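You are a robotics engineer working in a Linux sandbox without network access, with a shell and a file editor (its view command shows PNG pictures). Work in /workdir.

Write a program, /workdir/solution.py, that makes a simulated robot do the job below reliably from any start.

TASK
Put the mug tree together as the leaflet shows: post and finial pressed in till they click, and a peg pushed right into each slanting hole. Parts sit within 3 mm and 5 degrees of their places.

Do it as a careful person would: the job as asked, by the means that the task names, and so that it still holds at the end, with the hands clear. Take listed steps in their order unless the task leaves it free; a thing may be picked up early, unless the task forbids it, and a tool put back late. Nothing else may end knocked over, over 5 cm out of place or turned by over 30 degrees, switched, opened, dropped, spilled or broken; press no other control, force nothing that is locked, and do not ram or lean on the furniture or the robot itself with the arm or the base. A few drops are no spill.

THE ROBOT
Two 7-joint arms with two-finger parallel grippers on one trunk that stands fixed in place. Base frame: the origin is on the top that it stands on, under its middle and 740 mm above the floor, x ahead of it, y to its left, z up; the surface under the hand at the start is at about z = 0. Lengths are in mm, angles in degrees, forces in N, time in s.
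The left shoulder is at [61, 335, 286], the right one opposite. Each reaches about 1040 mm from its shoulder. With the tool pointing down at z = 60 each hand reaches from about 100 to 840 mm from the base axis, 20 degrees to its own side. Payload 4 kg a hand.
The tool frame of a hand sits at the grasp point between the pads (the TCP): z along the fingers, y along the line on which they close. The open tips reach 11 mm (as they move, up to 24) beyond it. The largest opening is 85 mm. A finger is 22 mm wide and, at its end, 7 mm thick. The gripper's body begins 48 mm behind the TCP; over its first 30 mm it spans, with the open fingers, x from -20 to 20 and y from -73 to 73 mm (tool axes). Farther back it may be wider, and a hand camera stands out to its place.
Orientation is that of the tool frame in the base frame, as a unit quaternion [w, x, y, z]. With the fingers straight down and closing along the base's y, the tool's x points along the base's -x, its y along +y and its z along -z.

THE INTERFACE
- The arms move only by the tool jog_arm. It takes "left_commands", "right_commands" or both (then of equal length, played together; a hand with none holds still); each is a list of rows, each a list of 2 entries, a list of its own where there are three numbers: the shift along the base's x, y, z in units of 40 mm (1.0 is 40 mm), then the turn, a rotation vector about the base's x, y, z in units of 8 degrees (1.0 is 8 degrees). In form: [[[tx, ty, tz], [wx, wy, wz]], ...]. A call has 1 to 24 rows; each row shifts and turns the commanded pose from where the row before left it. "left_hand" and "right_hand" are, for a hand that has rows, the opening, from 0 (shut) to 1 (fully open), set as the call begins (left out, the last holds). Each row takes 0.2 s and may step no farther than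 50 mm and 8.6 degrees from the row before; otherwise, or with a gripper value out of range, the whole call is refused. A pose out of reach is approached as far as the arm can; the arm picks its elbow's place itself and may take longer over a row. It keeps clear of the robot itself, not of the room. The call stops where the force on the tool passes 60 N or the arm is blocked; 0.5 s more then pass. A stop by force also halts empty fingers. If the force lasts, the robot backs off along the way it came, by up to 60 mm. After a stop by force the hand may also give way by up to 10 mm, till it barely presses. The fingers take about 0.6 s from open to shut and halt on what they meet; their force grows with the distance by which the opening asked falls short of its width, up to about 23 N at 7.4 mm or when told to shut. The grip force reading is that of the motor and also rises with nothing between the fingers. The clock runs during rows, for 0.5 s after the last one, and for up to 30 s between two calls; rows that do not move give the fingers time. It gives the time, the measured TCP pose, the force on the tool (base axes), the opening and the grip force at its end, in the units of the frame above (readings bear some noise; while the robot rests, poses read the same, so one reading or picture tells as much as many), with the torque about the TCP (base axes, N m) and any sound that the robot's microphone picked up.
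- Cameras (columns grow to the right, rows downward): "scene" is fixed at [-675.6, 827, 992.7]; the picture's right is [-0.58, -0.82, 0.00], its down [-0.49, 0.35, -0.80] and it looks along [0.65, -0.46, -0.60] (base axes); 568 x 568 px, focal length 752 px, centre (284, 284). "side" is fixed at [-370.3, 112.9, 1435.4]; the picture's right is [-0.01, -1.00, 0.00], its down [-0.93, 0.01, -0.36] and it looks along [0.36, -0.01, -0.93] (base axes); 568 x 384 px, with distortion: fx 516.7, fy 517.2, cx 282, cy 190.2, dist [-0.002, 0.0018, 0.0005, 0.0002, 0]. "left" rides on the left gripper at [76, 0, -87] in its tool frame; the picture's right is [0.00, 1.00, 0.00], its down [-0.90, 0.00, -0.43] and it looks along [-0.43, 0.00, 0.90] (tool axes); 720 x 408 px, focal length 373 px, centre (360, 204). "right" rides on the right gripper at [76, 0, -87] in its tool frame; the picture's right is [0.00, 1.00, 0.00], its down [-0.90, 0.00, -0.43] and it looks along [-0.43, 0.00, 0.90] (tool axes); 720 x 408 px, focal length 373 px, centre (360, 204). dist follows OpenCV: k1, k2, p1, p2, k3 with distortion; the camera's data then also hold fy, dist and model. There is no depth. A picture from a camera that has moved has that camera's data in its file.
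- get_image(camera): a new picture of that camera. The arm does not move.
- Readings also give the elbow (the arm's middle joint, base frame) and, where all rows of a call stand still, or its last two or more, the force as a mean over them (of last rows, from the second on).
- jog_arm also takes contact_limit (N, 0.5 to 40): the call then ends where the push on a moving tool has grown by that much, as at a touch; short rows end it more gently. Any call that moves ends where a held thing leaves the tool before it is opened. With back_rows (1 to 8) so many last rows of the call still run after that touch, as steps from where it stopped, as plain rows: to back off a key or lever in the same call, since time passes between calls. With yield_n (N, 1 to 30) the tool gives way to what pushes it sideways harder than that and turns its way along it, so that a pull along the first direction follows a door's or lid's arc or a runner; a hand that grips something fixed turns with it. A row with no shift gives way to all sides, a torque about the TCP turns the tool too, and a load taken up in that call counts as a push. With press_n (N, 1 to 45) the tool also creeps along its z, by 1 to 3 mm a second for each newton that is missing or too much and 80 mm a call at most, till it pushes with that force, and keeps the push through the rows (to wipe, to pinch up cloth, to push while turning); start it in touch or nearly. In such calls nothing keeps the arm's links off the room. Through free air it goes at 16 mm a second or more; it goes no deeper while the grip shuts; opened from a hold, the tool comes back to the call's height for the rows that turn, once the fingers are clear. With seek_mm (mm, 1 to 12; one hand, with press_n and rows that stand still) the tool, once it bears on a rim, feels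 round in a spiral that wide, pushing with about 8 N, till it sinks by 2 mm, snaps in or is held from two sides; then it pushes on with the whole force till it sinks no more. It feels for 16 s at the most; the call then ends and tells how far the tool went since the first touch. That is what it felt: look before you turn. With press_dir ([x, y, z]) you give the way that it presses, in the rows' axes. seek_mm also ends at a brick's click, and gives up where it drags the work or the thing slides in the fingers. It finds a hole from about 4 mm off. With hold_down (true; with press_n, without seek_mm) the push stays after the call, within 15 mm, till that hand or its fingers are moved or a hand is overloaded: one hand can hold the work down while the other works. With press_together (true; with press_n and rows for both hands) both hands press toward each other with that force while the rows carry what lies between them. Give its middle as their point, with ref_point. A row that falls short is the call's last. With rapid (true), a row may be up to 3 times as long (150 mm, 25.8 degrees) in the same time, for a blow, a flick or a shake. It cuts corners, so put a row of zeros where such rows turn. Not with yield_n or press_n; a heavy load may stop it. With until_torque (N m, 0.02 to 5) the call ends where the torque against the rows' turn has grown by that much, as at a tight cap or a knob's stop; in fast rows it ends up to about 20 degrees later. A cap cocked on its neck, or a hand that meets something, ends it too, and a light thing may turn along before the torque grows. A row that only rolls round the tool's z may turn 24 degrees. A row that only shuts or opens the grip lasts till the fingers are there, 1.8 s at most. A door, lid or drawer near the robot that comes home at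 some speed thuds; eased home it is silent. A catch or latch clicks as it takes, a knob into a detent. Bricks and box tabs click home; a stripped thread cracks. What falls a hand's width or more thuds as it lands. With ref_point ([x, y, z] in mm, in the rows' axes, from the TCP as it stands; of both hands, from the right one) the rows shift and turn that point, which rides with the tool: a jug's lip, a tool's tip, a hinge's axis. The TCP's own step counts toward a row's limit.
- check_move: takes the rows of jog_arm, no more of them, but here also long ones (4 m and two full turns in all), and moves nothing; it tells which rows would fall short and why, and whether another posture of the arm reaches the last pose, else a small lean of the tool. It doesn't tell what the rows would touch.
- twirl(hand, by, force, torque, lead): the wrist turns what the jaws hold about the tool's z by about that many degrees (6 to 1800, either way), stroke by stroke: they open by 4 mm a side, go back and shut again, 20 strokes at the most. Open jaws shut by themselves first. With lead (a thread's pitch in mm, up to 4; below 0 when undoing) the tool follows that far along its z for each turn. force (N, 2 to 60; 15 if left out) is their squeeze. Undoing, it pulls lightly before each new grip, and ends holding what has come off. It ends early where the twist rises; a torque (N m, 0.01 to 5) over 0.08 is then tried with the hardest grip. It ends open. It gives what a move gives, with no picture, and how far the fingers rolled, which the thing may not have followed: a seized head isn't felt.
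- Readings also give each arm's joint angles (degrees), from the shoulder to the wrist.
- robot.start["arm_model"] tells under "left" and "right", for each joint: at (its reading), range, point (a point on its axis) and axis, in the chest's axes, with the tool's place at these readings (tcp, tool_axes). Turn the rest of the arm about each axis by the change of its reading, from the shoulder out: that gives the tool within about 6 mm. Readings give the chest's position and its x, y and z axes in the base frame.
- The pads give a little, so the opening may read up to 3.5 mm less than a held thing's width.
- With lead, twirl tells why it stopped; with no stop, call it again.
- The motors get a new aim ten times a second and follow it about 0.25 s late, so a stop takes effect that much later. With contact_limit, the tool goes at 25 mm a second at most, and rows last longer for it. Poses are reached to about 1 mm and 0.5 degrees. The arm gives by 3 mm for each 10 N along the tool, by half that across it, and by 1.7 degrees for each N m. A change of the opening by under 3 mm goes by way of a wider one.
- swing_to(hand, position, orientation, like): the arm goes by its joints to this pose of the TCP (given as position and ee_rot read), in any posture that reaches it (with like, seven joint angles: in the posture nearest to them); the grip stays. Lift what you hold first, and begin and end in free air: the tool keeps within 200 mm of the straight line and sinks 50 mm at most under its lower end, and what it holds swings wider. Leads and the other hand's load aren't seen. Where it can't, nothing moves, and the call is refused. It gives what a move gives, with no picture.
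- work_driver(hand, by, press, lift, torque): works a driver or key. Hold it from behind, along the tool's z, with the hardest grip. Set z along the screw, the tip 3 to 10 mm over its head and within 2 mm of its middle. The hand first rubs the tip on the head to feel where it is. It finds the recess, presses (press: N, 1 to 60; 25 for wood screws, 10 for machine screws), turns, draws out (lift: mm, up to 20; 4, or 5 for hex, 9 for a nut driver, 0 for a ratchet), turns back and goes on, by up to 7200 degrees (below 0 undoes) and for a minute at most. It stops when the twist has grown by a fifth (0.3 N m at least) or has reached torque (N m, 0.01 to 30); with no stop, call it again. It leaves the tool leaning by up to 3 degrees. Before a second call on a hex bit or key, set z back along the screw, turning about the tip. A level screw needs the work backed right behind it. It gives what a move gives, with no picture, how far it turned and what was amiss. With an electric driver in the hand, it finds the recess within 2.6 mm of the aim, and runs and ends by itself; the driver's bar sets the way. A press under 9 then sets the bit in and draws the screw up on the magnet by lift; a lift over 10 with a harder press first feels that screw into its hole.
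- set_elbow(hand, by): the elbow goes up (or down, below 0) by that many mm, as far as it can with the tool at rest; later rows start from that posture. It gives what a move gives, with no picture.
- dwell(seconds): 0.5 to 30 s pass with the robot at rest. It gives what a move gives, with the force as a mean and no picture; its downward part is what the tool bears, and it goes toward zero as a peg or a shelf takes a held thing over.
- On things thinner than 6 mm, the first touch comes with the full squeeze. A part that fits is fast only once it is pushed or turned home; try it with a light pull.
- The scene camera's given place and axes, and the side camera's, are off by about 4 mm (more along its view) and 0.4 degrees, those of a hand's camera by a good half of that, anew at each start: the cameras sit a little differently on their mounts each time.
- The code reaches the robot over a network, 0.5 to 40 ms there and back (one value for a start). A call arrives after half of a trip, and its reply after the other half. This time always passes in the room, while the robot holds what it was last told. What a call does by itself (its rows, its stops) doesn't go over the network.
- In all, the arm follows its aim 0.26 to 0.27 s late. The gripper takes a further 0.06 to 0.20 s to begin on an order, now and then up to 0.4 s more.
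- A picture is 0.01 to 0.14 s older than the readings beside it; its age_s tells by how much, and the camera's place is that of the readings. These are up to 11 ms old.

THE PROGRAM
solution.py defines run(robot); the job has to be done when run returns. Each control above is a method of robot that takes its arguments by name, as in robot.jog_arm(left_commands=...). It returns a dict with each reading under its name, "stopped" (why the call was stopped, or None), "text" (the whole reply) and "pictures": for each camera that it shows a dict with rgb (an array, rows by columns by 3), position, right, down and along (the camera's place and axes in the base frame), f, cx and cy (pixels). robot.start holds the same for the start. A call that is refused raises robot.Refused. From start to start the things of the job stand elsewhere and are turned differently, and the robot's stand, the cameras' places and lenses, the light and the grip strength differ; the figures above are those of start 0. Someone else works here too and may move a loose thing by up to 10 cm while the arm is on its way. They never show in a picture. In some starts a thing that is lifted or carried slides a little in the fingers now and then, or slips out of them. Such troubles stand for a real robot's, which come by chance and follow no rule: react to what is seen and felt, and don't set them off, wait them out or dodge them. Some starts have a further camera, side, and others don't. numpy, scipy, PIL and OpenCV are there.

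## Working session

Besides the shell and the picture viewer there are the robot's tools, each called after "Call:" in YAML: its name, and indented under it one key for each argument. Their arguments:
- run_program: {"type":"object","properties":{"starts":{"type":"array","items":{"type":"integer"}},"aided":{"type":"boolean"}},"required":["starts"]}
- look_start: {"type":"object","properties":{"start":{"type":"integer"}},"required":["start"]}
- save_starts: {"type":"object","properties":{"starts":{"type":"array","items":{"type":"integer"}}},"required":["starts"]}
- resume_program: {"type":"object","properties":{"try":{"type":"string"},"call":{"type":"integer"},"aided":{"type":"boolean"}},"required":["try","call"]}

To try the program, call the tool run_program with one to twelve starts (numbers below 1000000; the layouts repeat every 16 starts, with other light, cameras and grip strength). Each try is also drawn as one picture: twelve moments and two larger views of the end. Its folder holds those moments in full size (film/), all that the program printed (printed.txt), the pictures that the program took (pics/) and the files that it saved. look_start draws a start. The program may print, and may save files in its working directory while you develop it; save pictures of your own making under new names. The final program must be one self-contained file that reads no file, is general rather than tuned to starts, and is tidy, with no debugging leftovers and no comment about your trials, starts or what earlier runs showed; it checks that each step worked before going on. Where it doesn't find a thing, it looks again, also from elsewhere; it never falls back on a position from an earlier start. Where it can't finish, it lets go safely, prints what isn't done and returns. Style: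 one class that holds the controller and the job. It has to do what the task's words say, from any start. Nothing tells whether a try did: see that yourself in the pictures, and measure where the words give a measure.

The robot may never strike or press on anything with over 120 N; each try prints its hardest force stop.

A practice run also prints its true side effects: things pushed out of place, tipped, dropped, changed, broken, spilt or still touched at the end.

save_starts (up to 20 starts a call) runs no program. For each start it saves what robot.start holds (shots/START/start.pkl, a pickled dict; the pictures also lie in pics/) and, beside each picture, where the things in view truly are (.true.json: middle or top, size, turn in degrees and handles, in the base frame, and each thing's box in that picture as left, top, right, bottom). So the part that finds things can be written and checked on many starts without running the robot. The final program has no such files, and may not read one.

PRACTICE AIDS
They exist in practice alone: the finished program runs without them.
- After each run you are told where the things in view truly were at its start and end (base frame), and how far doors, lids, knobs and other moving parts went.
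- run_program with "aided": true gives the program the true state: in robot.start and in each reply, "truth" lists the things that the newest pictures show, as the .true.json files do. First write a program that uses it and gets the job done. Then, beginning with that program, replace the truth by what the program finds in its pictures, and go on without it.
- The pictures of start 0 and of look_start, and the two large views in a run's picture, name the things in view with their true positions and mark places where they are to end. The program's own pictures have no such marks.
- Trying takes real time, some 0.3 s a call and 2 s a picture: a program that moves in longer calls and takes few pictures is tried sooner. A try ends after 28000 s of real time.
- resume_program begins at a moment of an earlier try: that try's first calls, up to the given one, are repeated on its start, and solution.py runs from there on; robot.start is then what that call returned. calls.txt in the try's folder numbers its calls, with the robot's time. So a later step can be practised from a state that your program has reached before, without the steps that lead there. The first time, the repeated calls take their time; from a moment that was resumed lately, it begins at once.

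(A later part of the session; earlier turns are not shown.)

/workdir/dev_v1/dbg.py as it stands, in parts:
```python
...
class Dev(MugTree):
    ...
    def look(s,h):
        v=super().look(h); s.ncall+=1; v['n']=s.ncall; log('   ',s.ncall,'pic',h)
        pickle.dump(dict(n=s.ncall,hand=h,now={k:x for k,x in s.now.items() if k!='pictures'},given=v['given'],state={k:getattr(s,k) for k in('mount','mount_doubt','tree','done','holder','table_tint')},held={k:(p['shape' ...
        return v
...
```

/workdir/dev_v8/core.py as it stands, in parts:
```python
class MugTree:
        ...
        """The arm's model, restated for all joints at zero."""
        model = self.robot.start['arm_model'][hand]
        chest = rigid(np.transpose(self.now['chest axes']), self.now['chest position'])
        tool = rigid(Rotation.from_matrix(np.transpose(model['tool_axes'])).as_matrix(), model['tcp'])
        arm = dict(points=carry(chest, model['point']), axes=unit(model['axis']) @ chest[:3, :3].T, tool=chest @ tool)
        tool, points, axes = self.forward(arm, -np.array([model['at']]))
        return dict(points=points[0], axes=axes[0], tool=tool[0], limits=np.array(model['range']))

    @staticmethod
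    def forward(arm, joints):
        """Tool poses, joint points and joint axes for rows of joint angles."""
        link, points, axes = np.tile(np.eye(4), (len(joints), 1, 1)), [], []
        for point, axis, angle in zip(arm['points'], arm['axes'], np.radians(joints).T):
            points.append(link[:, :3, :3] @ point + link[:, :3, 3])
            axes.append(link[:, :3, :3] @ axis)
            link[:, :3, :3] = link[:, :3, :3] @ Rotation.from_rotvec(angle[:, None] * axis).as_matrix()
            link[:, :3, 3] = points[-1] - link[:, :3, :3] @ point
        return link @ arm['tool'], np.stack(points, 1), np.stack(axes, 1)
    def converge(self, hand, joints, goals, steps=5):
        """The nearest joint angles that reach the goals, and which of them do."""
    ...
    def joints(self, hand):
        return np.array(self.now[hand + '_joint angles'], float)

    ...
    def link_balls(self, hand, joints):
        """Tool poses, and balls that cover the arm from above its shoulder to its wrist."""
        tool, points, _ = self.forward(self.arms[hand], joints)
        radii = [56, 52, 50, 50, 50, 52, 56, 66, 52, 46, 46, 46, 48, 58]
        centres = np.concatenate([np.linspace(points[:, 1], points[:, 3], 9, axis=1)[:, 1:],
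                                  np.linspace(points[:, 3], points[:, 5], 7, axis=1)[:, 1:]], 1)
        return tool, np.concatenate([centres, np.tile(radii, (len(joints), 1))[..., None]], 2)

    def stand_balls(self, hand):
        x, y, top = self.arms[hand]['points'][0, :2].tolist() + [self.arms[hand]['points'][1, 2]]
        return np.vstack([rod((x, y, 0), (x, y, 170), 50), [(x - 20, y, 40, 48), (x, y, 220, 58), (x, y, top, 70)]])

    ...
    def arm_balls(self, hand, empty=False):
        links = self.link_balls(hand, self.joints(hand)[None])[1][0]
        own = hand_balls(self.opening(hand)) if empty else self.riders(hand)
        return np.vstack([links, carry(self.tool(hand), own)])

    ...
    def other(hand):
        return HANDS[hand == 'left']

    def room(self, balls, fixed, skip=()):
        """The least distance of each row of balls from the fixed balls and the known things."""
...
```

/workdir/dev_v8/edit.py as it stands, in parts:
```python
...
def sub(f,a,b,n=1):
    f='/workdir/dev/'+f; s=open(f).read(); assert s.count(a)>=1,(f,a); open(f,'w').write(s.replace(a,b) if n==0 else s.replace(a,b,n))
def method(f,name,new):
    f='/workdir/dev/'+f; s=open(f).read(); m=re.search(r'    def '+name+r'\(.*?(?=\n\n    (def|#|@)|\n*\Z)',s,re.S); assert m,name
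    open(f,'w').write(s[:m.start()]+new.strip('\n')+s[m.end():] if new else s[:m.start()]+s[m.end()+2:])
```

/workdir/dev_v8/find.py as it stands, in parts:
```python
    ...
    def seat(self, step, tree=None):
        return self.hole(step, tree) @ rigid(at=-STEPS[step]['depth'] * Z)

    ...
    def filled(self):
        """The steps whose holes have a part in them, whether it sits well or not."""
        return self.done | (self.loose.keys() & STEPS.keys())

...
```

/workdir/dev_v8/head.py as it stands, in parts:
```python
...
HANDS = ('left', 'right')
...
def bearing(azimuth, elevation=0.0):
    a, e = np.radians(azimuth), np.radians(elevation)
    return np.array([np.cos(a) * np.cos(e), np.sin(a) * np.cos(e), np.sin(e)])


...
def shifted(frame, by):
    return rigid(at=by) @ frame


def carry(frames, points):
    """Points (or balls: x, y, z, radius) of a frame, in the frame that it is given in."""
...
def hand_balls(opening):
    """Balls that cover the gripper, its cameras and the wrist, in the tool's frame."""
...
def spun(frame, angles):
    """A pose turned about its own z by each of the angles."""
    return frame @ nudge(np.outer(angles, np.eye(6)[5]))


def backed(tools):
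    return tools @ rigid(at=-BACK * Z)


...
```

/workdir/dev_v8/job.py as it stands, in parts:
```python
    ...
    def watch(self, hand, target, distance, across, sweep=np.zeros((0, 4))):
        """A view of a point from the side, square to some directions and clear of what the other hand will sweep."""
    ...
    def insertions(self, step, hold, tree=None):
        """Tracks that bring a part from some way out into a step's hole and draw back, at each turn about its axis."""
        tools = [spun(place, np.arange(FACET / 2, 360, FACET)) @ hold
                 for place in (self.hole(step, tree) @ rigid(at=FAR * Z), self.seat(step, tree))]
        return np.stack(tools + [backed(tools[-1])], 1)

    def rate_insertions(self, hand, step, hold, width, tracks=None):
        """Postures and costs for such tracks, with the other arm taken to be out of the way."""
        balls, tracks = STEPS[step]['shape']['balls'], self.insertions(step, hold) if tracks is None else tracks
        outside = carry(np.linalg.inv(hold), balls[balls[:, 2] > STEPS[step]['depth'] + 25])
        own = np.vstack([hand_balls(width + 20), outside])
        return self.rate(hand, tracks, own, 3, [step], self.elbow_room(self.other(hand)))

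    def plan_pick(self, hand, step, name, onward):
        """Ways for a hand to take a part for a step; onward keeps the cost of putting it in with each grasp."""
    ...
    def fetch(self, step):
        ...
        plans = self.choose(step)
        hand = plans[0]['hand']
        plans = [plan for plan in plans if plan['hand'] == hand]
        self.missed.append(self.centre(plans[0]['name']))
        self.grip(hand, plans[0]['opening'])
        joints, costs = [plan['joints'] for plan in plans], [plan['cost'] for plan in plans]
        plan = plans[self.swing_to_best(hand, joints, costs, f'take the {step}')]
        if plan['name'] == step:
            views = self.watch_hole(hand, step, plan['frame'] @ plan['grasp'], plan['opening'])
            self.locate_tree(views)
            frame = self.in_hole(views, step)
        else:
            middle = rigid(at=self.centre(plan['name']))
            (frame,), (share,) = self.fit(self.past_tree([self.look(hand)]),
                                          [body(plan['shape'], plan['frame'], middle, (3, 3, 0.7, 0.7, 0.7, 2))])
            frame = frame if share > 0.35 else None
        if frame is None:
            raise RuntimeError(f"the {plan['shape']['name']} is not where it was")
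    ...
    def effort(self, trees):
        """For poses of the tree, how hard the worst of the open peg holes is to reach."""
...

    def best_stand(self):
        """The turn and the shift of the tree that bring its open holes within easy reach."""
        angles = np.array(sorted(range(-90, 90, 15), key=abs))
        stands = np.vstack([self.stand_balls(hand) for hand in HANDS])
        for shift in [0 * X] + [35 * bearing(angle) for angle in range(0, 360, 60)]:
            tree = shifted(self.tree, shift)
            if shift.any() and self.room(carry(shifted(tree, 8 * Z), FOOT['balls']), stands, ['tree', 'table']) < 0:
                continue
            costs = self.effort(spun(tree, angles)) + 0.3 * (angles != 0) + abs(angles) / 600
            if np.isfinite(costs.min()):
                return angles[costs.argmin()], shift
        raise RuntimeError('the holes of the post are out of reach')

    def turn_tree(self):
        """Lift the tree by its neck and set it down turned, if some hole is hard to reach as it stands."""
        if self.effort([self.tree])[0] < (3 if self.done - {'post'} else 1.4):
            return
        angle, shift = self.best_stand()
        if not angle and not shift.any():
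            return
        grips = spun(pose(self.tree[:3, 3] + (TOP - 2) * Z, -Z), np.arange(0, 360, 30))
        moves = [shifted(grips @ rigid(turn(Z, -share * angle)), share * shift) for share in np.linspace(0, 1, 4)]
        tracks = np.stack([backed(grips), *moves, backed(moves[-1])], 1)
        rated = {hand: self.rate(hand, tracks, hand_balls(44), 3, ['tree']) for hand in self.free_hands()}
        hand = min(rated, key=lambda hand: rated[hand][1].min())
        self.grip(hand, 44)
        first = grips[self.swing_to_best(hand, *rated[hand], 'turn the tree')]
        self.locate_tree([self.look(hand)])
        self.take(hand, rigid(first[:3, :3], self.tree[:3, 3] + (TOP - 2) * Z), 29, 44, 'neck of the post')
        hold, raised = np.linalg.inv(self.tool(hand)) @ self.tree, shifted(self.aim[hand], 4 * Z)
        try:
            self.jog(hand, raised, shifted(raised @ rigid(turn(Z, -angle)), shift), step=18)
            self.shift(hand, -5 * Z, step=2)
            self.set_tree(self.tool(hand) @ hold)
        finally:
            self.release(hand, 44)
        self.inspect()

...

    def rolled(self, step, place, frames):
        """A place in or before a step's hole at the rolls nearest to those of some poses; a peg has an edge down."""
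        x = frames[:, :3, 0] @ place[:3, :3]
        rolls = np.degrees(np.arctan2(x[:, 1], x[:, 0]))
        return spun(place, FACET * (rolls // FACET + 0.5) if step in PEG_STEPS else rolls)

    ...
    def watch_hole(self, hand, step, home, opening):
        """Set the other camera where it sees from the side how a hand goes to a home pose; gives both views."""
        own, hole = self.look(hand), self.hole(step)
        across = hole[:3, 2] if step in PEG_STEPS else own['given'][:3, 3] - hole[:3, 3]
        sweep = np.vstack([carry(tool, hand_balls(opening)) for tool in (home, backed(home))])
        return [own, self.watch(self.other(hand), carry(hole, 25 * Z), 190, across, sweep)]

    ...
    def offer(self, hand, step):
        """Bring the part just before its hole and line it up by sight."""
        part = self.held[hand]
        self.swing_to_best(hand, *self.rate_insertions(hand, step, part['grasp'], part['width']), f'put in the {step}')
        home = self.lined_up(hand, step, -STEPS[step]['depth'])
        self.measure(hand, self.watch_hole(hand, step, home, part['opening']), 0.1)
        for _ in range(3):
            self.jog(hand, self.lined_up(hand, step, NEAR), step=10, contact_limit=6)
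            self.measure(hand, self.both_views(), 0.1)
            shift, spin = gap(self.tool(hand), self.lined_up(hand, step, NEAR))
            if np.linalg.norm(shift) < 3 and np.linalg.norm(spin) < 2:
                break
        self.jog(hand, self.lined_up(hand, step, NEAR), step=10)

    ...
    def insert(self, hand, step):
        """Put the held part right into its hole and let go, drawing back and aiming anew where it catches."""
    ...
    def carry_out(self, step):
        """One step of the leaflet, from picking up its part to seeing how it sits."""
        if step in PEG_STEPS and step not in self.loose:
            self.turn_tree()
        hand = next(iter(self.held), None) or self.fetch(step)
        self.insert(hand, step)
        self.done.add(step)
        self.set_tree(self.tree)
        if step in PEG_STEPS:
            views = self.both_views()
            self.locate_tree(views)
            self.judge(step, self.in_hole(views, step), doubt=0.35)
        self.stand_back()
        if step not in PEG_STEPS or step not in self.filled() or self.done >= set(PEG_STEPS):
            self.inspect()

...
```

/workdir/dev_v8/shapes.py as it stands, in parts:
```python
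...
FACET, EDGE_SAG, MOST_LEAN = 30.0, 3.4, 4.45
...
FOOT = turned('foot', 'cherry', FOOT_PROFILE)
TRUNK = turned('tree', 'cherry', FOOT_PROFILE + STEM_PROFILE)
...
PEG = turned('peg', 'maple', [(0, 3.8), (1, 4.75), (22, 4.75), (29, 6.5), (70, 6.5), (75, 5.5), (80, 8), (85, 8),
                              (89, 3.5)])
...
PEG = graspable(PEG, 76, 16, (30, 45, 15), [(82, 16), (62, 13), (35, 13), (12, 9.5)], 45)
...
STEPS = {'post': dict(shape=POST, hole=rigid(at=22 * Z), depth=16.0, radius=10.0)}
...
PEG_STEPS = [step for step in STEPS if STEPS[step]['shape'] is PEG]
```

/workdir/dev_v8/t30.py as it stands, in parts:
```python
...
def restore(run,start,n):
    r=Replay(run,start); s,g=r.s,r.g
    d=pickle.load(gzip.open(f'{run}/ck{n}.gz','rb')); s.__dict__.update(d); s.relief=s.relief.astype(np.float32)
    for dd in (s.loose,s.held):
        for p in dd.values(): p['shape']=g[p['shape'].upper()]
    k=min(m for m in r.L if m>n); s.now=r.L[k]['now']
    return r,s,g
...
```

```bash
cd /workdir && cat dev/plan.py; cat dev/t44.py; cat dev/t30.py; grep -h "would meet\|out of reach" runs/0[23]*/log.txt | cut -c1-330 | head -30
```

```text
"""offline kinematic regression: python3 plan.py seed0 seed1"""
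import os
os.environ['OMP_NUM_THREADS']=os.environ['OPENBLAS_NUM_THREADS']='1'
from off import *
import gzip, traceback, io, contextlib
SRC=os.environ.get('SRC','/workdir/dev')
g={}; exec(compile(''.join(open(f'{SRC}/{f}.py').read() for f in ('head','shapes','core','see','find','job')),'src','exec'),g)
globals().update({k:v for k,v in g.items() if not k.startswith('__')})
Failed=g.get('Failed',RuntimeError)
def layouts():
    out={}
    for r in sorted(glob.glob('/workdir/cks/*.gz')): out[int(os.path.basename(r)[:-3])]=r
    return out
class Sim(MugTree):
    verbose=0
    def setup(s,ck,seed,jitter):
        rng=s.rng=np.random.default_rng(seed); s.random=np.random.default_rng(seed+1)
        d=pickle.load(gzip.open(ck,'rb')); s.ck=d; s.events=[]; s.true_in=set(); s.nroute=0; s.worst={}
        k=rng.integers((-4,-12),(7,13))*jitter; s.off=np.array([k[0]*CELL,k[1]*CELL,0])
        s.true_relief=ndimage.shift(d['relief'].astype(np.float32),(k[0],k[1],0),order=0,mode='nearest')
        s.true_loose={n:dict(shape=g[p['shape'].upper()],frame=shifted(p['frame'],s.off)) for n,p in d['loose'].items()}
        s.true_tree=shifted(d['tree'],s.off); s.true_bounds=d['bounds']+(0,max(-s.off[1],0),max(s.off[1],0)); s.yawed=False
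        stands=np.vstack([s.stand_balls(h) for h in HANDS]); s.relief=None
        b=np.vstack([carry(s.true_tree,TRUNK['balls'])]+[carry(p['frame'],p['shape']['balls']) for p in s.true_loose.values()])
        return s.room(b[None],stands,['table'])[0]>8 or not jitter
    def ev(s,*a):
        s.events.append(' '.join(map(str,a)))
        if s.verbose: print('  !!',*a)
    def look(s,hand): return dict(hand=hand,given=s.tool(hand)@rigid(CAMERA_AXES,CAMERA_AT))
    def both_views(s,at_once=False): return [s.look(h) for h in HANDS]
    def past_tree(s,v): return v
    def fit(s,views,bodies,*a,**k): return [b['frame'] for b in bodies],[1]*len(bodies)
    def measure(s,*a,**k): pass
    def chart(s,views): s.fence(s.true_bounds[0],-s.true_bounds[1],s.true_bounds[2]); return None,None
    def find_foot(s,v,gr): return (s.true_tree if s.tree is None else s.tree)[:3,3]
    def set_relief(s,h): s.relief=s.true_relief
    def find_parts(s,v,gr):
        for n,p in s.true_loose.items(): s.note(n,p['shape'],p['frame'])
        return True
    def locate_tree(s,views,span=0,learn=False):
        if 'post' in s.done and not s.yawed: s.yawed=True; s.tree=s.tree@rigid(turn(Z,s.rng.uniform(0,360)))
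        s.set_tree(s.tree)
    def in_hole(s,views,step):
        if step not in s.true_in: return None
        if step in PEG_STEPS and (step in s.sagging): return s.rest(step,1.4)
        return s.rest(step)
    def press(s,hand,step):
        s.heard='snap'; return super().press(hand,step) or True
    def insert(s,hand,step):
        n=s.held[hand]['name']; r=super().insert(hand,step); s.true_in.add(step); s.true_loose.pop(n,None)
        s.sagging=getattr(s,'sagging',set())-{step}
        if s.rng.random()<0.06: s.sagging.add(step)
        if step=='finial' and s.rng.random()<0.5: s.sagging.add(PEG_STEPS[s.rng.integers(6)])
        return r
    def take(s,hand,tool,width,opening,what): s.robot.width=width-1; return super().take(hand,tool,width,opening,what)
    def route(s,hand,goal,*a,**k):
        t=time.process_time(); r=super().route(hand,goal,*a,**k); s.nroute+=1
        s.rt=getattr(s,'rt',Counter()); s.rt[a[0],r is not None]+=1; s.rtime=getattr(s,'rtime',0)+time.process_time()-t
        if r is None and a[0]==2: s.ev('noroute',hand,s.purpose,f'{time.process_time()-t:.0f}s')
        return r
    def swing_to_best(s,h,j,c,p,*a,**k):
        s.purpose=p; c=np.array(c); key=p.split(' the ')[0]; s.worst[key]=min(s.worst.get(key,999),int(np.isfinite(c).sum()))
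        if s.verbose: print('  best',h,p,np.sort(c)[:3],np.isfinite(c).sum(),len(c))
        try:
            r=super().swing_to_best(h,j,c,p,*a,**k)
            if key=='watch from' and s.held: s.wcost=max(getattr(s,'wcost',0),c[r])
            return r
        except Failed:
            s.ev('NOWAY',h,p,getattr(s,'step',''),np.isfinite(c).sum()); 
            if not os.path.exists(f'/tmp/fail_{s.tag}.pkl'): pickle.dump((s.now,{k:v for k,v in s.__dict__.items() if k not in('robot','ck','true_relief')},h,j,c,p),open(f'/tmp/fail_{s.tag}.pkl','wb'))
            raise
    def carry_out(s,step):
        s.step=step
        if s.verbose: print('>',step)
        return super().carry_out(step)
    def turn_tree(s):
        b=s.tree.copy(); r=super().turn_tree()
        if abs(b-s.tree).max()>0.01: s.turns=getattr(s,'turns',0)+1
        return r
class Fake2(Fake):
    width=0
    def jog_arm(s,**k):
        o={h:k.pop(h+'_hand') for h in HANDS if h+'_hand' in k}; super().jog_arm(**k)
        for h,v in o.items(): s.now[h+'_opening']=85*v if v else s.width
        for h in HANDS:
            if h+'_commands' in k and s.m.slack(h,np.array(s.now[h+'_joint angles']))<-10: s.m.ev('limit',h,s.m.purpose,np.round(s.now[h+'_joint angles']))
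        return s.now
def trial(seed,verbose=0):
    L=layouts(); lay=sorted(L)[seed%len(L)]; t=time.process_time()
    for k in range(50):
        R=Fake2(lay); s=Sim(R); R.m=s; s.verbose=verbose; s.tag=seed
        if s.setup(L[lay],seed*100+k,seed>=len(L)): break
    if os.path.exists(f'/tmp/fail_{seed}.pkl'): os.remove(f'/tmp/fail_{seed}.pkl')
    out=io.StringIO()
    with contextlib.redirect_stdout(sys.stdout if verbose else out):
        try: s.assemble()
        except Exception: print(traceback.format_exc())
    txt=out.getvalue().strip().split('\n')
    print(f"{seed:4d} L{lay:2d} tree {s.true_tree[:2,3].round()} {'OK  ' if len(s.done)==8 else 'FAIL'} swings {R.nswing} turns {getattr(s,'turns',0)} cpu {time.process_time()-t:.0f} route {s.rtime:.0f}s {[(s.rt[e,True],s.rt[e,False]) for e in range(3)]} watch {s.worst.get('watch from')} {s.wcost:.1f}",txt[:-1][:4] or '',s.events[:6] or '',flush=True)
    return s
if __name__=='__main__':
    if sys.argv[1]=='v': trial(int(sys.argv[2]),1)
    elif sys.argv[1]=='l':
        for seed in sys.argv[2:]: trial(int(seed))
    else:
        for seed in range(*map(int,sys.argv[1:])): trial(seed)
from t30 import *
import json
def park(s,g):
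    Z=g['Z']
    for hd in g['HANDS']:
        tools=np.array([g['pose']((280,s.tree[1,3]+g['OUTWARD'][hd]*360,470),-Z,g['bearing'](a)) for a in range(0,360,45)]); i,j=s.postures(hd,tools); q=j[s.slack(hd,j).argmax()]; T=s.forward(s.arms[hd],q[None])[0][0]
        x,y,z,w=Rotation.from_matrix(T[:3,:3]).as_quat(); s.now=dict(s.now); s.now.update({hd+'_position':T[:3,3],hd+'_ee_rot':[w,x,y,z],hd+'_joint angles':q,hd+'_opening':85})
for run in ('030_start3','034_start3','036_start51','037_start67','034_start9','034_start5'):
    lay=int(run.split('start')[1])%16; run='/workdir/runs/'+run
    ck=int(sorted(int(os.path.basename(f)[2:-3]) for f in glob.glob(run+'/ck*.gz'))[0])
    r,s,g=restore(run,lay,ck); X,Y,Z=g['X'],g['Y'],g['Z']; s.missed=[]; s.balls['mast']=g['MugTree'](s.robot).balls['mast']
    views=[r.view(n) for n in sorted(r.L) if n<=ck]; s.bare[:]=False; s.paper[:]=False; s.chart(views[:2])
    h,gr=s.chart(views); s.set_relief(h); park(s,g)
    t=[t for f in glob.glob(f'/workdir/shots/{lay}/pics/*.true.json') for t in json.load(open(f))['things'] if t['name']=='leaflet' and abs(t['centre'][1]-s.tree[1,3])<200][0]
    a=np.radians(t['yaw']+90); f=np.array([np.cos(a),np.sin(a),0]); sd=np.array([-np.sin(a),np.cos(a),0]); base=np.array(t['centre'])*(1,1,0)-97.5*f
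    n=-f*np.cos(np.radians(27))+np.array([0,0,np.sin(np.radians(27))]); up=f*np.sin(np.radians(27))+np.array([0,0,np.cos(np.radians(27))])
    P=base+np.linspace(-200,200,21)[:,None]*sd+20*up+6*n
    print(run[-11:],(g['ndimage'].map_coordinates(s.relief,((P-(-100,-1150,0))/5).T,order=1)-6).round().astype(int))
    s.fence_verges(); t=time.time(); P=s.choose('post'); print(f'{time.time()-t:.1f}s',len(P))
    for p in P[:4]:
        T=p['frame']@p['grasp']; own=np.vstack([g['hand_balls'](p['opening']),g['hand_balls'](p['width'])[:12]]); B=g['carry'](T,own)
        tips=g['carry'](p['grasp'],g['hand_balls'](38)[:12]); d=((B[:,:3]-base)@n-B[:,3]).min()
        print('  ',p['hand'],round(p['cost'],1),'lean',int(np.degrees(np.arccos(-p['grasp'][2,2]))),'tilt',int(np.degrees(np.arcsin(p['frame'][2,1]))),'ch',p['chances'],'T',T[:3,3].round(),T[:3,2].round(2),'room',s.hand_room(p['hand'],T[None],own,[p['name']]).round(1),'leaflet',d.round(1),'table',(B[:,2]-B[:,3]).min().round(1),'depth',(-tips[:,0]*np.sign(p['grasp'][0,3])+4).max().round(1))
from rp import *
import sys
def restore(run,start,n):
    r=Replay(run,start); s,g=r.s,r.g
    d=pickle.load(gzip.open(f'{run}/ck{n}.gz','rb')); s.__dict__.update(d); s.relief=s.relief.astype(np.float32)
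    for dd in (s.loose,s.held):
        for p in dd.values(): p['shape']=g[p['shape'].upper()]
    k=min(m for m in r.L if m>n); s.now=r.L[k]['now']
    return r,s,g
if __name__=='__main__':
  for run,st,n in (('/workdir/runs/030_start3',3,41),('/workdir/runs/030_start3',3,71),('/workdir/runs/030_start5',5,41),('/workdir/runs/030_start9',9,41)):
    r,s,g=restore(run,st,n)
    name=[k for k in s.loose if k.startswith('post')][0]; F=s.loose[name]['frame']; print(run,n,F[:3,3].round(1),F[:3,2].round(3))
    frames=g['spun'](F,np.arange(0,360,6))
    for height,width,leans in g['POST']['grasps'][1:]:
        own=np.vstack([g['hand_balls'](width+9),g['hand_balls'](width)[:12]])
        for lean in leans:
            o=[]
            for back in (0,4,8,12,15,17.5):
                T=frames@g['grasp'](height,lean,back)
                room=s.room(g['carry'](T,own),np.vstack([s.stand_balls(h) for h in g['HANDS']]),[name]); o.append(f'{room.max():5.1f}')
            print('   ',height,lean,*o)
    1 jog_a l t=1.9 [539.2, -64.6, 368.4] F [0.2, -0.1, 0.1] o 85.3 q [39, 54, -2, 8, 2, 118, 140]  ['left hand out of reach, approached as far as the arm can: row 2 (row 2: joint 6 at its end (1 is at the shoulder); short by 34.0 mm and 0.0 degrees)']
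    482 jog_a l contact_limit=8.00 t=1015.9 [61.0, -64.2, 41.0] F [-0.3, -0.2, -0.6] o 37.4 q [53, 67, -29, 80, -6, 78, 89]  ["left hand out of reach, approached as far as the arm can: row 6 (row 6: the arm would meet the robot's body; short by 8.0 mm and 0.0 degrees)"]
    546 jog_a l contact_limit=8.00 t=1170.6 [63.0, -62.2, 41.0] F [0.2, 0.2, -0.3] o 36.8 q [51, 67, -29, 82, -8, 76, 93]  ["left hand out of reach, approached as far as the arm can: row 6 (row 6: the arm would meet the robot's body; short by 8.0 mm and 0.0 degrees)"]
    743 jog_a l contact_limit=8.00 t=1634.4 [63.2, -66.5, 42.2] F [0.6, -0.1, 2.2] o 37.9 q [54, 68, -28, 77, -7, 82, 86]  ["left hand out of reach, approached as far as the arm can: row 6 (row 6: the arm would meet the robot's body; short by 6.0 mm and 0.0 degrees)", "stopped in row 6 (left hand): the force on the tool changed 
    806 jog_a l contact_limit=8.00 t=1779.9 [61.9, -65.5, 40.5] F [2.7, -0.7, 4.5] o 36.8 q [53, 66, -30, 80, -6, 77, 77]  ["left hand out of reach, approached as far as the arm can: row 6 (row 6: the arm would meet the robot's body; short by 6.0 mm and 0.0 degrees)"]
    866 jog_a l contact_limit=8.00 t=1909.1 [62.5, -67.0, 41.8] F [0.6, 0.6, 3.4] o 36.5 q [54, 69, -29, 76, -7, 82, 86]  ["left hand out of reach, approached as far as the arm can: row 6 (row 6: the arm would meet the robot's body; short by 6.0 mm and 0.0 degrees)", "stopped in row 6 (left hand): the force on the tool changed b
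    976 jog_a l contact_limit=8.00 t=2173.1 [65.9, -68.9, 42.7] F [0.0, 0.5, 2.1] o 37.3 q [52, 69, -30, 76, -6, 82, 84]  ["left hand out of reach, approached as far as the arm can: row 6 (row 6: the arm would meet the robot's body; short by 5.0 mm and 0.0 degrees)", "stopped in row 6 (left hand): the force on the tool changed b
    442 jog_a l contact_limit=8.00 t=968.2 [7.2, 80.9, 29.9] F [0.0, -0.1, -0.5] o 21.9 q [2, -65, -145, 135, 41, 24, 144]  ["left hand out of reach, approached as far as the arm can: row 5 (row 5: the arm would meet the robot's body; short by 5.0 mm and 0.0 degrees)"]
    825 jog_a r contact_limit=8.00 t=1911.2 [47.5, 63.0, 37.0] F [0.6, -0.1, 1.0] o 22.2 q [91, 49, 0, 91, 0, 64, -90]  ["right hand out of reach, approached as far as the arm can: row 5 (row 5: the arm would meet the robot's body; short by 4.0 mm and 0.0 degrees)"]
    942 jog_a r contact_limit=8.00 t=2201.3 [46.8, 64.9, 34.7] F [0.6, 1.4, 0.7] o 21.9 q [91, 50, 0, 91, -1, 64, -90]  ["right hand out of reach, approached as far as the arm can: row 5 (row 5: the arm would meet the robot's body; short by 3.0 mm and 0.0 degrees)"]
    1063 jog_a r contact_limit=8.00 t=2508.3 [50.1, 68.2, 37.3] F [-1.4, -0.3, -0.3] o 22.3 q [78, 56, -3, 83, -13, 74, 102]  ["right hand out of reach, approached as far as the arm can: row 6 (row 6: the arm would meet the robot's body; short by 10.0 mm and 0.0 degrees)"]
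FAILED shove the peg 0 is out of reach
FAILED shove the peg 2 is out of reach
FAILED shove the peg 2 is out of reach
FAILED shove the peg 1 is out of reach
FAILED shove the peg 5 is out of reach
FAILED shove the peg 5 is out of reach
FAILED shove the peg 2 is out of reach
    231 jog_a r t=485.5 [116.3, 105.5, 128.8] F [0.9, 1.4, 1.7] o 14.3 q [71, 49, -2, 74, -13, 86, -126]  ['right hand out of reach, approached as far as the arm can: row 4 (row 4: the arm would meet the other arm; short by 1.0 mm and 4.0 degrees)']
```

```bash
cd /workdir && sed -n '/def converge/,/# ---.*clearance/p' dev/core.py; cat dev/dbg.py | head -150; cat dev/tail.py; cat mk.sh
```

```text
    def converge(self, hand, joints, goals, steps=5):
        """The nearest joint angles that reach the goals, and which of them do."""
        joints = np.array(joints, float)
        for _ in range(steps):
            tool, points, axes = self.forward(self.arms[hand], joints)
            twist = Rotation.from_matrix(goals[..., :3, :3] @ tool[:, :3, :3].transpose(0, 2, 1)).as_rotvec()
            error = np.hstack([(goals[..., :3, 3] - tool[:, :3, 3]) / 300, twist])
            jac = np.concatenate([np.cross(axes, tool[:, None, :3, 3] - points) / 300, axes], 2)
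            gain = np.linalg.solve(jac.transpose(0, 2, 1) @ jac + 1e-3 * np.eye(6), error[..., None])
            joints += np.degrees(jac @ gain)[..., 0]
        return joints, np.linalg.norm(error, axis=1) < 0.004

    def slack(self, hand, joints):
        """Degrees to spare before the arm would begin to swing its elbow or fall short."""
        limits = self.arms[hand]['limits']
        low, high = limits[:, 0] + (14, 12, 14, 16, 14, 10, 14), limits[:, 1] - (14, 12, 14, 3, 14, 10, 14)
        return np.minimum(joints - low, high - joints).min(-1)

    def postures(self, hand, goals):
        """Joint angles for tool poses, over the elbow's swivel and the shoulder's and wrist's two ways."""
        arm = self.arms[hand]
        heights = arm['points'][:, 2]
        upper, fore, length = heights[3] - heights[1], heights[5] - heights[3], arm['tool'][2, 3] - heights[5]
        signs = np.sign(arm['axes'].sum(1))
        span = goals[:, :3, 3] - length * goals[:, :3, 2] - np.append(arm['points'][0, :2], heights[1])
        reach = np.linalg.norm(span, axis=1)
        swivels = np.radians([-75, -50, -25, 0, 25, 50, 75])
        index = np.flatnonzero((reach > 245) & (reach < upper + fore - 4))
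        if not len(index):
            return index, np.zeros((0, 7))
        index, swivel = np.repeat(index, len(swivels)), np.tile(swivels, len(index))[:, None]
        along, reach = unit(span[index]), reach[index, None]
        side = unit(np.cross(along, Z))
        lift = np.arccos((upper ** 2 + reach ** 2 - fore ** 2) / (2 * upper * reach))
        first = np.cos(lift) * along + np.sin(lift) * (np.cos(swivel) * np.cross(side, along) + np.sin(swivel) * side)
        second = unit(span[index] - upper * first)
        hinge = signs[3] * unit(np.cross(first, second))
        shoulder, elbow = (np.stack([np.cross(hinge, link), hinge, link], 2) for link in (first, second))
        wrist = elbow.transpose(0, 2, 1) @ goals[index, :3, :3] @ arm['tool'][:3, :3].T

        def euler(m, way):
            return np.column_stack([np.arctan2(way * m[:, 1, 2], way * m[:, 0, 2]),
                                    way * np.arccos(np.clip(m[:, 2, 2], -1, 1)),
                                    np.arctan2(way * m[:, 2, 1], -way * m[:, 2, 0])])

        bend = signs[3] * np.arccos((first * second).sum(1))
        joints = np.degrees(np.vstack([np.column_stack([euler(shoulder, a), bend, euler(wrist, b)])
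                                       for a in (1, -1) for b in (1, -1)])) * signs
        keep = self.slack(hand, joints) > -3
        index, joints = np.tile(index, 4)[keep], joints[keep]
        if len(index):
            joints, keep = self.converge(hand, joints, goals[index], 4)
            keep &= self.slack(hand, joints) > 0
            index, joints = index[keep], joints[keep]
        return index, joints

    # ---------------------------------------------------------------- clearance

# ---- development helpers
Failed=RuntimeError
import time, pickle, traceback, os
np.set_printoptions(precision=2, suppress=True, linewidth=200)
LOG=open('log.txt','w'); LOOKS=open('looks.pkl','wb')
def log(*a): print(*a,file=LOG,flush=True)
def extra(r): return [l for l in r['text'].split('\n') if not l.startswith(('left_','right_','chest','time_s')) and 'joints allow' not in l and not l.startswith(('head pan','stops so'))]
def tr(r,n='m'): return [(t['name'][-4:],t['centre'],t['yaw'],t['tilt']) for t in r.get('truth',[]) if t['name'].startswith(('mug','maple')) and n in t['name']]
def brief(F): return f"{F[:3,3].round(1)} el {np.degrees(np.arcsin(np.clip(F[2,2],-1,1))):.1f} az {np.degrees(np.arctan2(F[1,2],F[0,2])):.1f} yaw {np.degrees(np.arctan2(F[1,0],F[0,0])):.1f}"
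class Dev(MugTree):
    ncall=0; nfit=0; quiet=0; depth=0
    def call(s,c,**a):
        try: ret=super().call(c,**a)
        except Failed: s.ncall+=1; log('   LOST',s.ncall,extra(s.now)); raise
        s.ncall+=1; r=s.now
        if c=='dwell': return ret
        h=a.get('hand') or ('left' if 'left_commands' in a else 'right')
        d=''
        if c=='swing_to' and abs(s.joints(h)-a['like']).max()>8: d=f"dq {s.joints(h)-a['like']}"
        log('   ',s.ncall,c[:5],h[0],*[f'{k}={float(v):.2f}' for k,v in a.items() if k not in('hand','position','orientation','like','press_dir') and 'commands' not in k],f"t={r['time_s']}",r[h+'_position'],'F',r[h+'_force'],'o',r[h+'_opening'],'q',np.round(s.joints(h)).astype(int).tolist(),d,extra(r) or '')
        return ret
    def fit(s,views,bodies,*a,**k):
        fr,sh=super().fit(views,bodies,*a,**k)
        if s.quiet: return fr,sh
        s.nfit+=1
        for j,(b,F) in enumerate(zip(bodies,fr)):
            c=carry(F,b['shape']['length']/2*Z); T=[t for t in s.now.get('truth',[]) if b['shape']['name'] in t['name'] and t['name'].startswith('m')]
            if b['shape']['name']=='tree': c=carry(F,126*Z); T=[t for t in s.now.get('truth',[]) if t['name']=='mug tree post']
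            t=min(T,key=lambda t:np.linalg.norm(c-t['centre'])) if T else None
            log(f"  fit{s.nfit}",[v['n'] for v in views][:3],b['shape']['name'],brief(F),f"share {sh[j]:.2f}/{s.dbg['expected'][j]:.0f}",'d',s.dbg['state'][12+7*j:18+7*j],t and f"err {(c-t['centre']).round(1)} {t['tilt']} {t['yaw']}")
        if len(views)<=3:
            out=[]; keep=s.mount; s.mount=s.dbg['mount']
            for v in views:
                im=v['rgb'].astype(np.uint8)[...,::-1].copy(); im[v['sight']<150]//=2
                for (w,m),es in zip(s.dbg['marks'],np.split(s.dbg['miss'],np.cumsum([len(m['miss']) for _,m in s.dbg['marks']]))):
                    if w['n']==v['n']:
                        for q,e in zip(m['at']+es[:,None]*m['normals'],es): cv2.circle(im,tuple(int(round(x*16)) for x in q),12,(0,255,0) if abs(e)<1.2 else (0,0,255),-1,cv2.LINE_AA,4)
                out.append(im)
            s.mount=keep; cv2.imwrite(f'fit{s.nfit:03d}.jpg',np.hstack(out))
        return fr,sh
    def candidates(s,views,shape,ground):
        s.quiet=1; r=sorted(super().candidates(views,shape,ground),key=lambda r:-r[0]); s.quiet=0
        log('  cand',shape['name'],[(round(float(a),2),F[:3,3].round().tolist(),round(float(F[2,2]),1)) for a,F in r[:8]]); return r
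    def swing_to_best(s,h,j,c,p):
        log('  best',h,p,np.sort(c)[:3],np.isfinite(c).sum(),len(c)); return super().swing_to_best(h,j,c,p)
    def view(s,h,p):
        v=super().view(h,p); s.ncall+=1; v['n']=s.ncall
        pickle.dump(dict(n=s.ncall,hand=h,now={k:x for k,x in s.now.items() if k!='pictures'},given=v['given'],state={k:getattr(s,k) for k in('mount','mount_doubt','tree','done','table_tint')},held={k:(p['shape']['name'],p['grasp']) for k,p in s.held.items()}),LOOKS); LOOKS.flush()
        return v
    def measure(s,h,v,tilt=None,**k):
        super().measure(h,v,tilt,**k)
        if tilt: log('  tip',carry(np.linalg.inv(s.hole(s.step)),s.carried(h)[:3,3]),'lean',np.degrees((np.linalg.inv(s.hole(s.step))@s.carried(h))[:2,2]),'tree tilt',np.degrees(s.tree[:2,2]))
    def in_hole(s,v,step):
        s.quiet=len(v)>2 or len(s.done)<2 and step!=getattr(s,'step',0); F=super().in_hole(v,step); s.quiet=0
        if F is None: return F
        return F
    def judge(s,step,F,**k):
        super().judge(step,F,**k)
        if F is None: return
        R=np.linalg.inv(s.seat(step))@F; c=carry(F,44.5*Z); T=[t for t in s.now.get('truth',[]) if t['name']=='maple peg' and np.linalg.norm(c-t['centre'])<8]; r=''
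        if T and step in PEG_STEPS:
            h=bearing(T[0]['yaw']); x=(h-Z*(h@F[:3,2])/F[2,2])@pose(c,F[:3,2],s.hole(step)[:3,0])[:3,:3]
            r=f"TRUE tilt {T[0]['tilt']} roll {(np.degrees(np.arctan2(x[1],x[0]))+15)%30-15:+.1f} tree {[round((t['yaw']-np.degrees(np.arctan2(s.tree[1,0],s.tree[0,0]))+90)%180-90,1) for t in s.now['truth'] if t['name']=='mug tree post']}".replace('np.float64','')
        log('  judge',step,'OK ' if step in s.done else 'BAD',R[:3,3].round(1),f'sag {-np.degrees(R[0,2]):.2f} aside {np.degrees(R[1,2]):+.2f}',r)
    def effort(s,t):
        r=super().effort(t); log('  effort',r); return r
def traced(name):
    f=getattr(Dev,name)
    def g(s,*a,**k):
        t=time.process_time(); log('>',name,*[x for x in a if isinstance(x,str)],f"call {s.ncall} t={s.now['time_s']}")
        try: return f(s,*a,**k)
        except Failed as e:
            if not hasattr(e,'told'): log('FAILED',name,e); e.told=1
            raise
        finally:
            if name in('survey','carry_out'): log('<',name,f'cpu {time.process_time()-t:.1f}')
    setattr(Dev,name,g)
for n in 'survey inspect fetch shove lay_down turn_tree offer slide press draw_out carry_out'.split(): traced(n)
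def run(robot):
    s=Dev(robot); t=time.time()
    try: s.assemble()
    except Exception: log(traceback.format_exc()); print(traceback.format_exc()[-600:])
    log('END',sorted(s.done),time.time()-t,time.process_time(),tr(s.now))
_co=Dev.carry_out
def _carry_out(s,step):
    d={k:v for k,v in s.__dict__.items() if k not in('robot','now','dbg','relief')}; d['relief']=s.relief.astype(np.float16)
    d['loose']={k:dict(p,shape=p['shape']['name']) for k,p in s.loose.items()}; d['held']={k:dict(p,shape=p['shape']['name']) for k,p in s.held.items()}
    import gzip; s.step=step
    if CHECK: pickle.dump(d,gzip.open(f'ck{s.ncall}.gz','wb',1))
    return _co(s,step)
Dev.carry_out=_carry_out; CHECK=False
def rolls(r):
    T=r.get('truth',[]); p=[t for t in T if t['name']=='mug tree post']
    if not p: return ''
    c=np.array(p[0]['centre']); o={}
    for t in T:
        d=np.array(t['centre'])-c
        if t['name']=='maple peg' and np.hypot(*d[:2])<47 and t['centre'][2]>100:
            az=np.degrees(np.arctan2(d[1],d[0])); k=int(round((az-p[0]['yaw'])/60))%6; e=np.radians(t['yaw']-p[0]['yaw']-60*k)
            o[(0,2,4,1,3,5)[k]]=f"{t['tilt']}/{(np.degrees(np.arctan2(np.sin(e),-np.cos(e)/np.cos(np.radians(t['tilt']))))+15)%30-15:+3.0f}"
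    return f"t={r['time_s']:.0f} yaw {p[0]['yaw']:.0f} "+' '.join(o.get(k,'  --  ') for k in range(6))


def run(robot):
    MugTree(robot).assemble()
#!/bin/bash
cd /workdir
P="dev/head.py dev/shapes.py dev/core.py dev/see.py dev/find.py dev/job.py"
if [ "$1" = final ]; then cat $P dev/tail.py | grep -v '# DEV' > solution.py; else cat $P dev/dbg.py $(for f in "$@"; do echo dev/$f.py; done) > solution.py; fi
python3 -m py_compile solution.py
```

```bash
cd /workdir/dev && cat > t50.py <<'EOF'
from t30 import *
run='/workdir/runs/038_start89'
r,s,g=restore(run,9,217); cdist=g['cdist']
s.now=r.L[227]['now']; print(s.joints('left'),s.joints('right'))
A,B=s.arm_balls('left'),s.arm_balls('right')
D=cdist(A[:,:3],B[:,:3])-A[:,3:]-B[:,3]; print(D.min(),np.unravel_index(D.argmin(),D.shape))
for q in ([75,46,0,78,-12,81,-133],[71,49,-2,74,-13,86,-126]):
    T,L=s.link_balls('right',np.array([q],float)); B=np.vstack([L[0],g['carry'](T[0],g['hand_balls'](14))])
    D=cdist(A[:,:3],B[:,:3])-A[:,3:]-B[:,3]; i,j=np.unravel_index(D.argmin(),D.shape); print(D.min(),i,j,A[i],B[j],len(A))
import time
r,s,g=restore(run,9,83); X,Z=g['X'],g['Z']
angles=np.arange(-90,90,15)
for sh in [0*X]+[40*g['bearing'](a) for a in (0,-45,45,-90)]:
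    t=time.time(); tree=g['shifted'](s.tree,sh); stands=np.vstack([s.stand_balls(h) for h in g['HANDS']])
    print(sh.round(),s.room(g['carry'](g['shifted'](tree,8*Z),g['FOOT']['balls']),stands,['tree','table']).round(1),s.effort(g['spun'](tree,angles)).round(2),round(time.time()-t,1))
EOF
python3 t50.py
```

```text
[-27.5  25.6 -51.7 103.1 -11.7  84.4 -52.1] [  74.8   45.1    0.9   69.6  -10.4   90.3 -133.6]
29.159347730581885 (np.int64(48), np.int64(13))
14.248163216301364 48 13 [297.42 190.23 386.37  25.  ] [204.57 214.33 402.34  58.  ] 57
-14.963062154620559 48 13 [297.42 190.23 386.37  25.  ] [237.92 222.88 391.16  58.  ] 57
[0. 0. 0.] 10.8 [ inf 2.52 2.39  inf  inf  inf  inf  inf  inf  inf 2.45  inf] 3.0
[40.  0.  0.] 49.3 [2.04 1.48 2.17  inf  inf  inf  inf  inf 1.66  inf  inf  inf] 3.1
[ 28. -28.   0.] 24.1 [2.2  1.72  inf  inf  inf  inf  inf  inf 1.98 2.53  inf  inf] 2.9
[28. 28.  0.] 23.4 [ inf 1.74  inf  inf  inf  inf  inf 2.18  inf  inf  inf  inf] 3.1
[  0. -40.   0.] 5.9 [ inf  inf  inf  inf  inf  inf  inf  inf  inf 2.42  inf  inf] 2.8
```

```bash
cd /workdir && for d in runs/03[4-8]_*; do echo -n "$(basename $d) L$(( ${d##*start} % 16 )) : "; grep "  effort" $d/log.txt | sed 's/  effort //' | awk '{ if (NF>2) printf " {T} "; else printf "%s", $0 }'; echo; done
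```

```text
034_start12 L12 : [1.35][1.5][1.3][1.35][1.29][0.9]
034_start13 L13 : [inf] {T} [1.23][1.22][1.35][1.17][1.03]
034_start14 L14 : [inf] {T} [1.56][1.55][1.29][1.21][0.97]
034_start3 L3 : [1.56] {T} [1.42] {T} 
034_start5 L5 : [1.29][1.46][1.12][1.16][1.02][0.83]
034_start6 L6 : [1.8] {T} [1.89][1.69][1.68][1.59][1.]
034_start8 L8 : [inf] {T} [1.31][1.34][1.26][1.27][1.01]
034_start9 L9 : [2.55] {T} [1.66] {T} [1.66] {T} [1.66] {T} [1.42][1.5][1.24][1.27][1.22]
035_start32 L0 : [2.41] {T} [1.43] {T} [1.3][1.5][1.24][1.37][1.22][1.06]
035_start33 L1 : [1.47] {T} [1.66][1.3][1.25][1.38][1.18][1.12]
035_start34 L2 : [inf] {T} [1.39][1.55][1.42][1.36][1.3][0.89]
035_start36 L4 : [2.11] {T} [1.49][1.38][1.38][1.38][0.94]
035_start39 L7 : [1.38][1.42][1.28][1.2][1.23][1.11][0.99]
035_start42 L10 : [1.4] {T} [1.41][1.27][1.22][1.21][1.11][1.][1.1][1.1][1.1][1.1]
035_start43 L11 : [1.69] {T} [1.78][1.76][1.57][1.38][1.11][1.02]
035_start63 L15 : [inf] {T} [3.44] {T} [1.2][1.06][1.06][1.06][0.93]
036_start48 L0 : [inf] {T} [1.75][1.55][1.53][1.4][1.14][0.88]
036_start49 L1 : [inf] {T} [1.37][1.36][1.3][1.23][1.03][1.11][1.01][1.01][1.11][1.11]
036_start50 L2 : [1.94] {T} [1.94][1.37][1.49][1.29][1.03]
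036_start51 L3 : [2.78] {T} [1.48][1.6][1.35][1.36][1.25][1.39][1.27][1.26][1.31]
036_start52 L4 : [1.44] {T} [1.45][1.45][1.34][1.33][1.23][1.24][1.19][1.23][1.22]
036_start54 L6 : [1.86] {T} [2.01][1.8][1.82][1.81][1.79][1.91][0.91]
036_start59 L11 : [inf] {T} [1.84][1.46][1.66][1.56][1.63][1.59][1.35][1.58][1.36][1.36][1.35][1.04][1.14][0.97][1.][1.][1.]
036_start61 L13 : [inf] {T} [1.62][1.73][1.5][1.29][1.35][1.16]
037_start64 L0 : [inf] {T} [1.61] {T} [1.56][1.52][1.69][1.52][1.47][1.45][1.4][1.46][1.39][1.][1.07]
037_start67 L3 : [1.74] {T} [1.98] {T} [2.][1.73][1.22][1.31][1.29][1.29][1.24][1.3][1.18][1.12][0.94]
037_start69 L5 : [1.49] {T} [1.36][1.37][1.63][1.3][1.21][1.18][1.17][1.17][1.18][1.22][1.26][1.17][1.02][1.21][0.83][0.84][0.83][0.83][0.84][0.83][0.96]
037_start72 L8 : [inf] {T} [1.87] {T} [1.85][2.04][1.87][1.92][1.84][1.89][2.02][1.97][1.3][1.27][1.36][1.44][1.27][1.39][1.39][1.2][1.34][1.36][1.33][1.15][1.16][1.]
037_start74 L10 : [1.87] {T} [1.38][1.29][1.19][1.37][1.29][1.15][1.16][1.22][1.19][1.04][0.97][0.96][1.]
037_start76 L12 : [1.63] {T} [1.62] {T} [1.57] {T} [1.71] {T} [1.52][1.47][1.39][1.3][1.55][1.29][1.25][1.2][1.23][1.07][1.04]
038_start82 L2 : [1.7] {T} [1.8][1.29][1.38][1.15][1.04]
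038_start83 L3 : [1.77] {T} [1.56][1.47][1.41][1.3][1.08]
038_start85 L5 : [1.39][1.44][1.42][1.44][1.43][1.06]
038_start89 L9 : [inf] {T} [3.18] {T} [inf] {T} 
038_start91 L11 : [1.73] {T} [1.91][1.72][1.84][1.45][1.09]
038_start93 L13 : [inf] {T} [1.62][1.66][1.47][1.3][1.17]
038_start95 L15 : [inf] {T} [2.42][1.51][1.4][1.44][1.05]
038_start99 L3 : [1.76] {T} [1.82][1.79][1.2][1.15][1.03]
```

```bash
cd /workdir && cat dev/edit.py && python3 - <<'EOF'
import sys; sys.path.insert(0,'/workdir/dev')
from edit import *
method('job.py','effort','''    def effort(self, trees, steps):
        """For poses of the bare tree, how hard the worst of some peg holes is to reach."""
        known, (hold, width, _) = self.balls, PEG['standing'][0]
        tracks = np.vstack([self.insertions(step, hold, tree) for tree in trees for step in steps])
        self.balls = {name: known[name] for name in known.keys() - STEPS} | {'tree': carry(trees[0], TRUNK['balls'])}
        costs = np.min([self.rate_insertions(hand, steps[0], hold, width, tracks)[1] for hand in HANDS], 0)
        self.balls = known
        return costs.reshape(len(trees), len(steps), -1).min(2).max(1)

    def hard_to_reach(self, step):
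        """Whether to turn the tree for a peg; the bar is high once there are pegs in it, which that would shake."""
        if step in self.loose:
            return not any(self.plan_pick(hand, step, step, {}) for hand in HANDS)
        steps, bar = (PEG_STEPS, 1.4) if self.filled() == {'post'} else ([step], 3.5)
        return self.effort([self.tree], steps)[0] > bar
''')
method('job.py','best_stand','''    def best_stand(self):
        """The turn and, if that is not enough, the shift of the tree that bring its holes within easy reach."""
        angles, best = np.arange(-90, 90, 10), (np.inf, 0, 0 * X)
        stands = np.vstack([self.stand_balls(hand) for hand in HANDS])
        for shift in [0 * X] + [40 * bearing(angle) for angle in (0, 60, -60, 120, -120, 180)]:
            tree = shifted(self.tree, shift)
            room = self.room(carry(shifted(tree, 8 * Z), FOOT['balls']), stands, ['tree', 'table', *STEPS])
            if best[0] > 2.3 and (room > 6 or not shift.any()):
                costs = self.effort(spun(tree, angles), PEG_STEPS) + 0.3 * ((angles != 0) | shift.any())
                costs += abs(angles) / 600
                best = min(best, (costs.min(), angles[costs.argmin()], shift), key=lambda stand: stand[0])
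        return best[1:]
''')
sub('job.py','''        """Lift the tree by its neck and set it down turned, if some hole is hard to reach as it stands."""
        if self.effort([self.tree])[0] < (3 if self.done - {'post'} else 1.4):
            return
''','''        """Lift the tree by its neck and set it down at its best stand."""
''')
sub('job.py','''        if step in PEG_STEPS and step not in self.loose:
            self.turn_tree()
''','''        if step in PEG_STEPS and self.hard_to_reach(step):
            self.turn_tree()
        if step in self.done:
            return
''')
sub('job.py','''FACET * (rolls // FACET + 0.5) if''','''FACET * ((rolls + 4) // FACET + 0.5) if''')
method('job.py','watch_hole','''    def watch_hole(self, hand, step, goals, opening):
        """Set the other camera where it sees from the side how a hand goes through some poses; gives both views."""
        own, hole, tools = self.look(hand), self.hole(step), np.array([*goals, backed(goals[-1])])
        across = hole[:3, 2] if step in PEG_STEPS else own['given'][:3, 3] - hole[:3, 3]
        links = self.link_balls(hand, self.converge(hand, [self.joints(hand)] * len(tools), tools)[0])[1]
        sweep = np.vstack([*links, *carry(tools, hand_balls(opening))])
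        return [own, self.watch(self.other(hand), carry(hole, 25 * Z), 190, across, sweep)]
''')
sub('job.py',"self.watch_hole(hand, step, home, part['opening'])","self.watch_hole(hand, step, [home], part['opening'])")
sub('job.py','''            views = self.watch_hole(hand, step, plan['frame'] @ plan['grasp'], plan['opening'])
''','''            places = np.array([plan['frame'], *self.rolled(step, self.seat(step), plan['frame'][None])])
            views = self.watch_hole(hand, step, places @ plan['grasp'], plan['opening'])
''')
sub('job.py','''    def rolled(self, step, place, frames):''','''    @staticmethod
    def rolled(step, place, frames):''')
sub('dbg.py','''    def effort(s,t):
        r=super().effort(t)''','''    def effort(s,t,st):
        r=super().effort(t,st)''')
EOF
grep -n "self.balls\b" dev/*.py | grep -v "^dev/t[0-9]" | cut -c1-170; python3 --version
```

```text
import re
def sub(f,a,b,n=1):
    f='/workdir/dev/'+f; s=open(f).read(); assert s.count(a)>=1,(f,a); open(f,'w').write(s.replace(a,b) if n==0 else s.replace(a,b,n))
def method(f,name,new):
    f='/workdir/dev/'+f; s=open(f).read(); m=re.search(r'    def '+name+r'\(.*?(?=\n\n    (def|#|@)|\n*\Z)',s,re.S); assert m,name
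    open(f,'w').write(s[:m.start()]+new.strip('\n')+s[m.end():] if new else s[:m.start()]+s[m.end()+2:])
dev/core.py:13:        self.balls = {'mast': np.vstack([rod((0, 0, 110), (-260, 0, 1000), 28), [(0, 0, z, 57) for z in (8, 26, 44)]])}
dev/core.py:146:        fixed = np.vstack([fixed] + [b for name, b in self.balls.items() if name not in skip])
dev/core_old.py:14:        self.balls = {'mast': np.vstack([rod((0, 0, 110), (-260, 0, 1000), 28), [(0, 0, 20, 56), (0, 0, 60, 48)]])}
dev/core_old.py:132:        fixed = np.vstack([fixed] + [b for name, b in self.balls.items() if name not in skip])
dev/find.py:76:        ys = np.concatenate([self.tree[1, 3] + (-200, 200), *(self.balls[name][:, 1] for name in self.loose)])
dev/find.py:82:        balls = np.vstack([*self.balls.values(), (20, 0, 0, 55)])
dev/find.py:123:            known = np.vstack([self.balls[name] for name in ['tree', *self.loose]])
dev/find.py:143:        self.balls.pop(name, None)
dev/find.py:149:        self.loose[name], self.balls[name] = dict(shape=shape, frame=frame), carry(frame, shape['balls'])
dev/find.py:174:        self.balls['tree'] = np.vstack([carry(frame, self.trunk()['balls']), *parts])
dev/job.py:219:        balls, along = self.balls[name], self.loose[name]['frame'][:3, 2] * (1, 1, 0)
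dev/job.py:237:        ways, centre, balls = unit(shifts[lane]), self.centre(name), self.balls[name]
dev/job.py:283:        known, (hold, width, _) = self.balls, PEG['standing'][0]
dev/job.py:285:        self.balls = {name: known[name] for name in known.keys() - STEPS} | {'tree': carry(trees[0], TRUNK['balls'])}
dev/job.py:287:        self.balls = known
dev/see.py:33:                           self.balls['mast'], rod((-90, 0, 100), (58, 0, 100), 32)])
dev/see_old.py:28:        robot = np.vstack([self.balls['mast'], self.arm_balls(self.other(hand))] + [self.stand_balls(h) for h in HANDS])
Python 3.13.15
```

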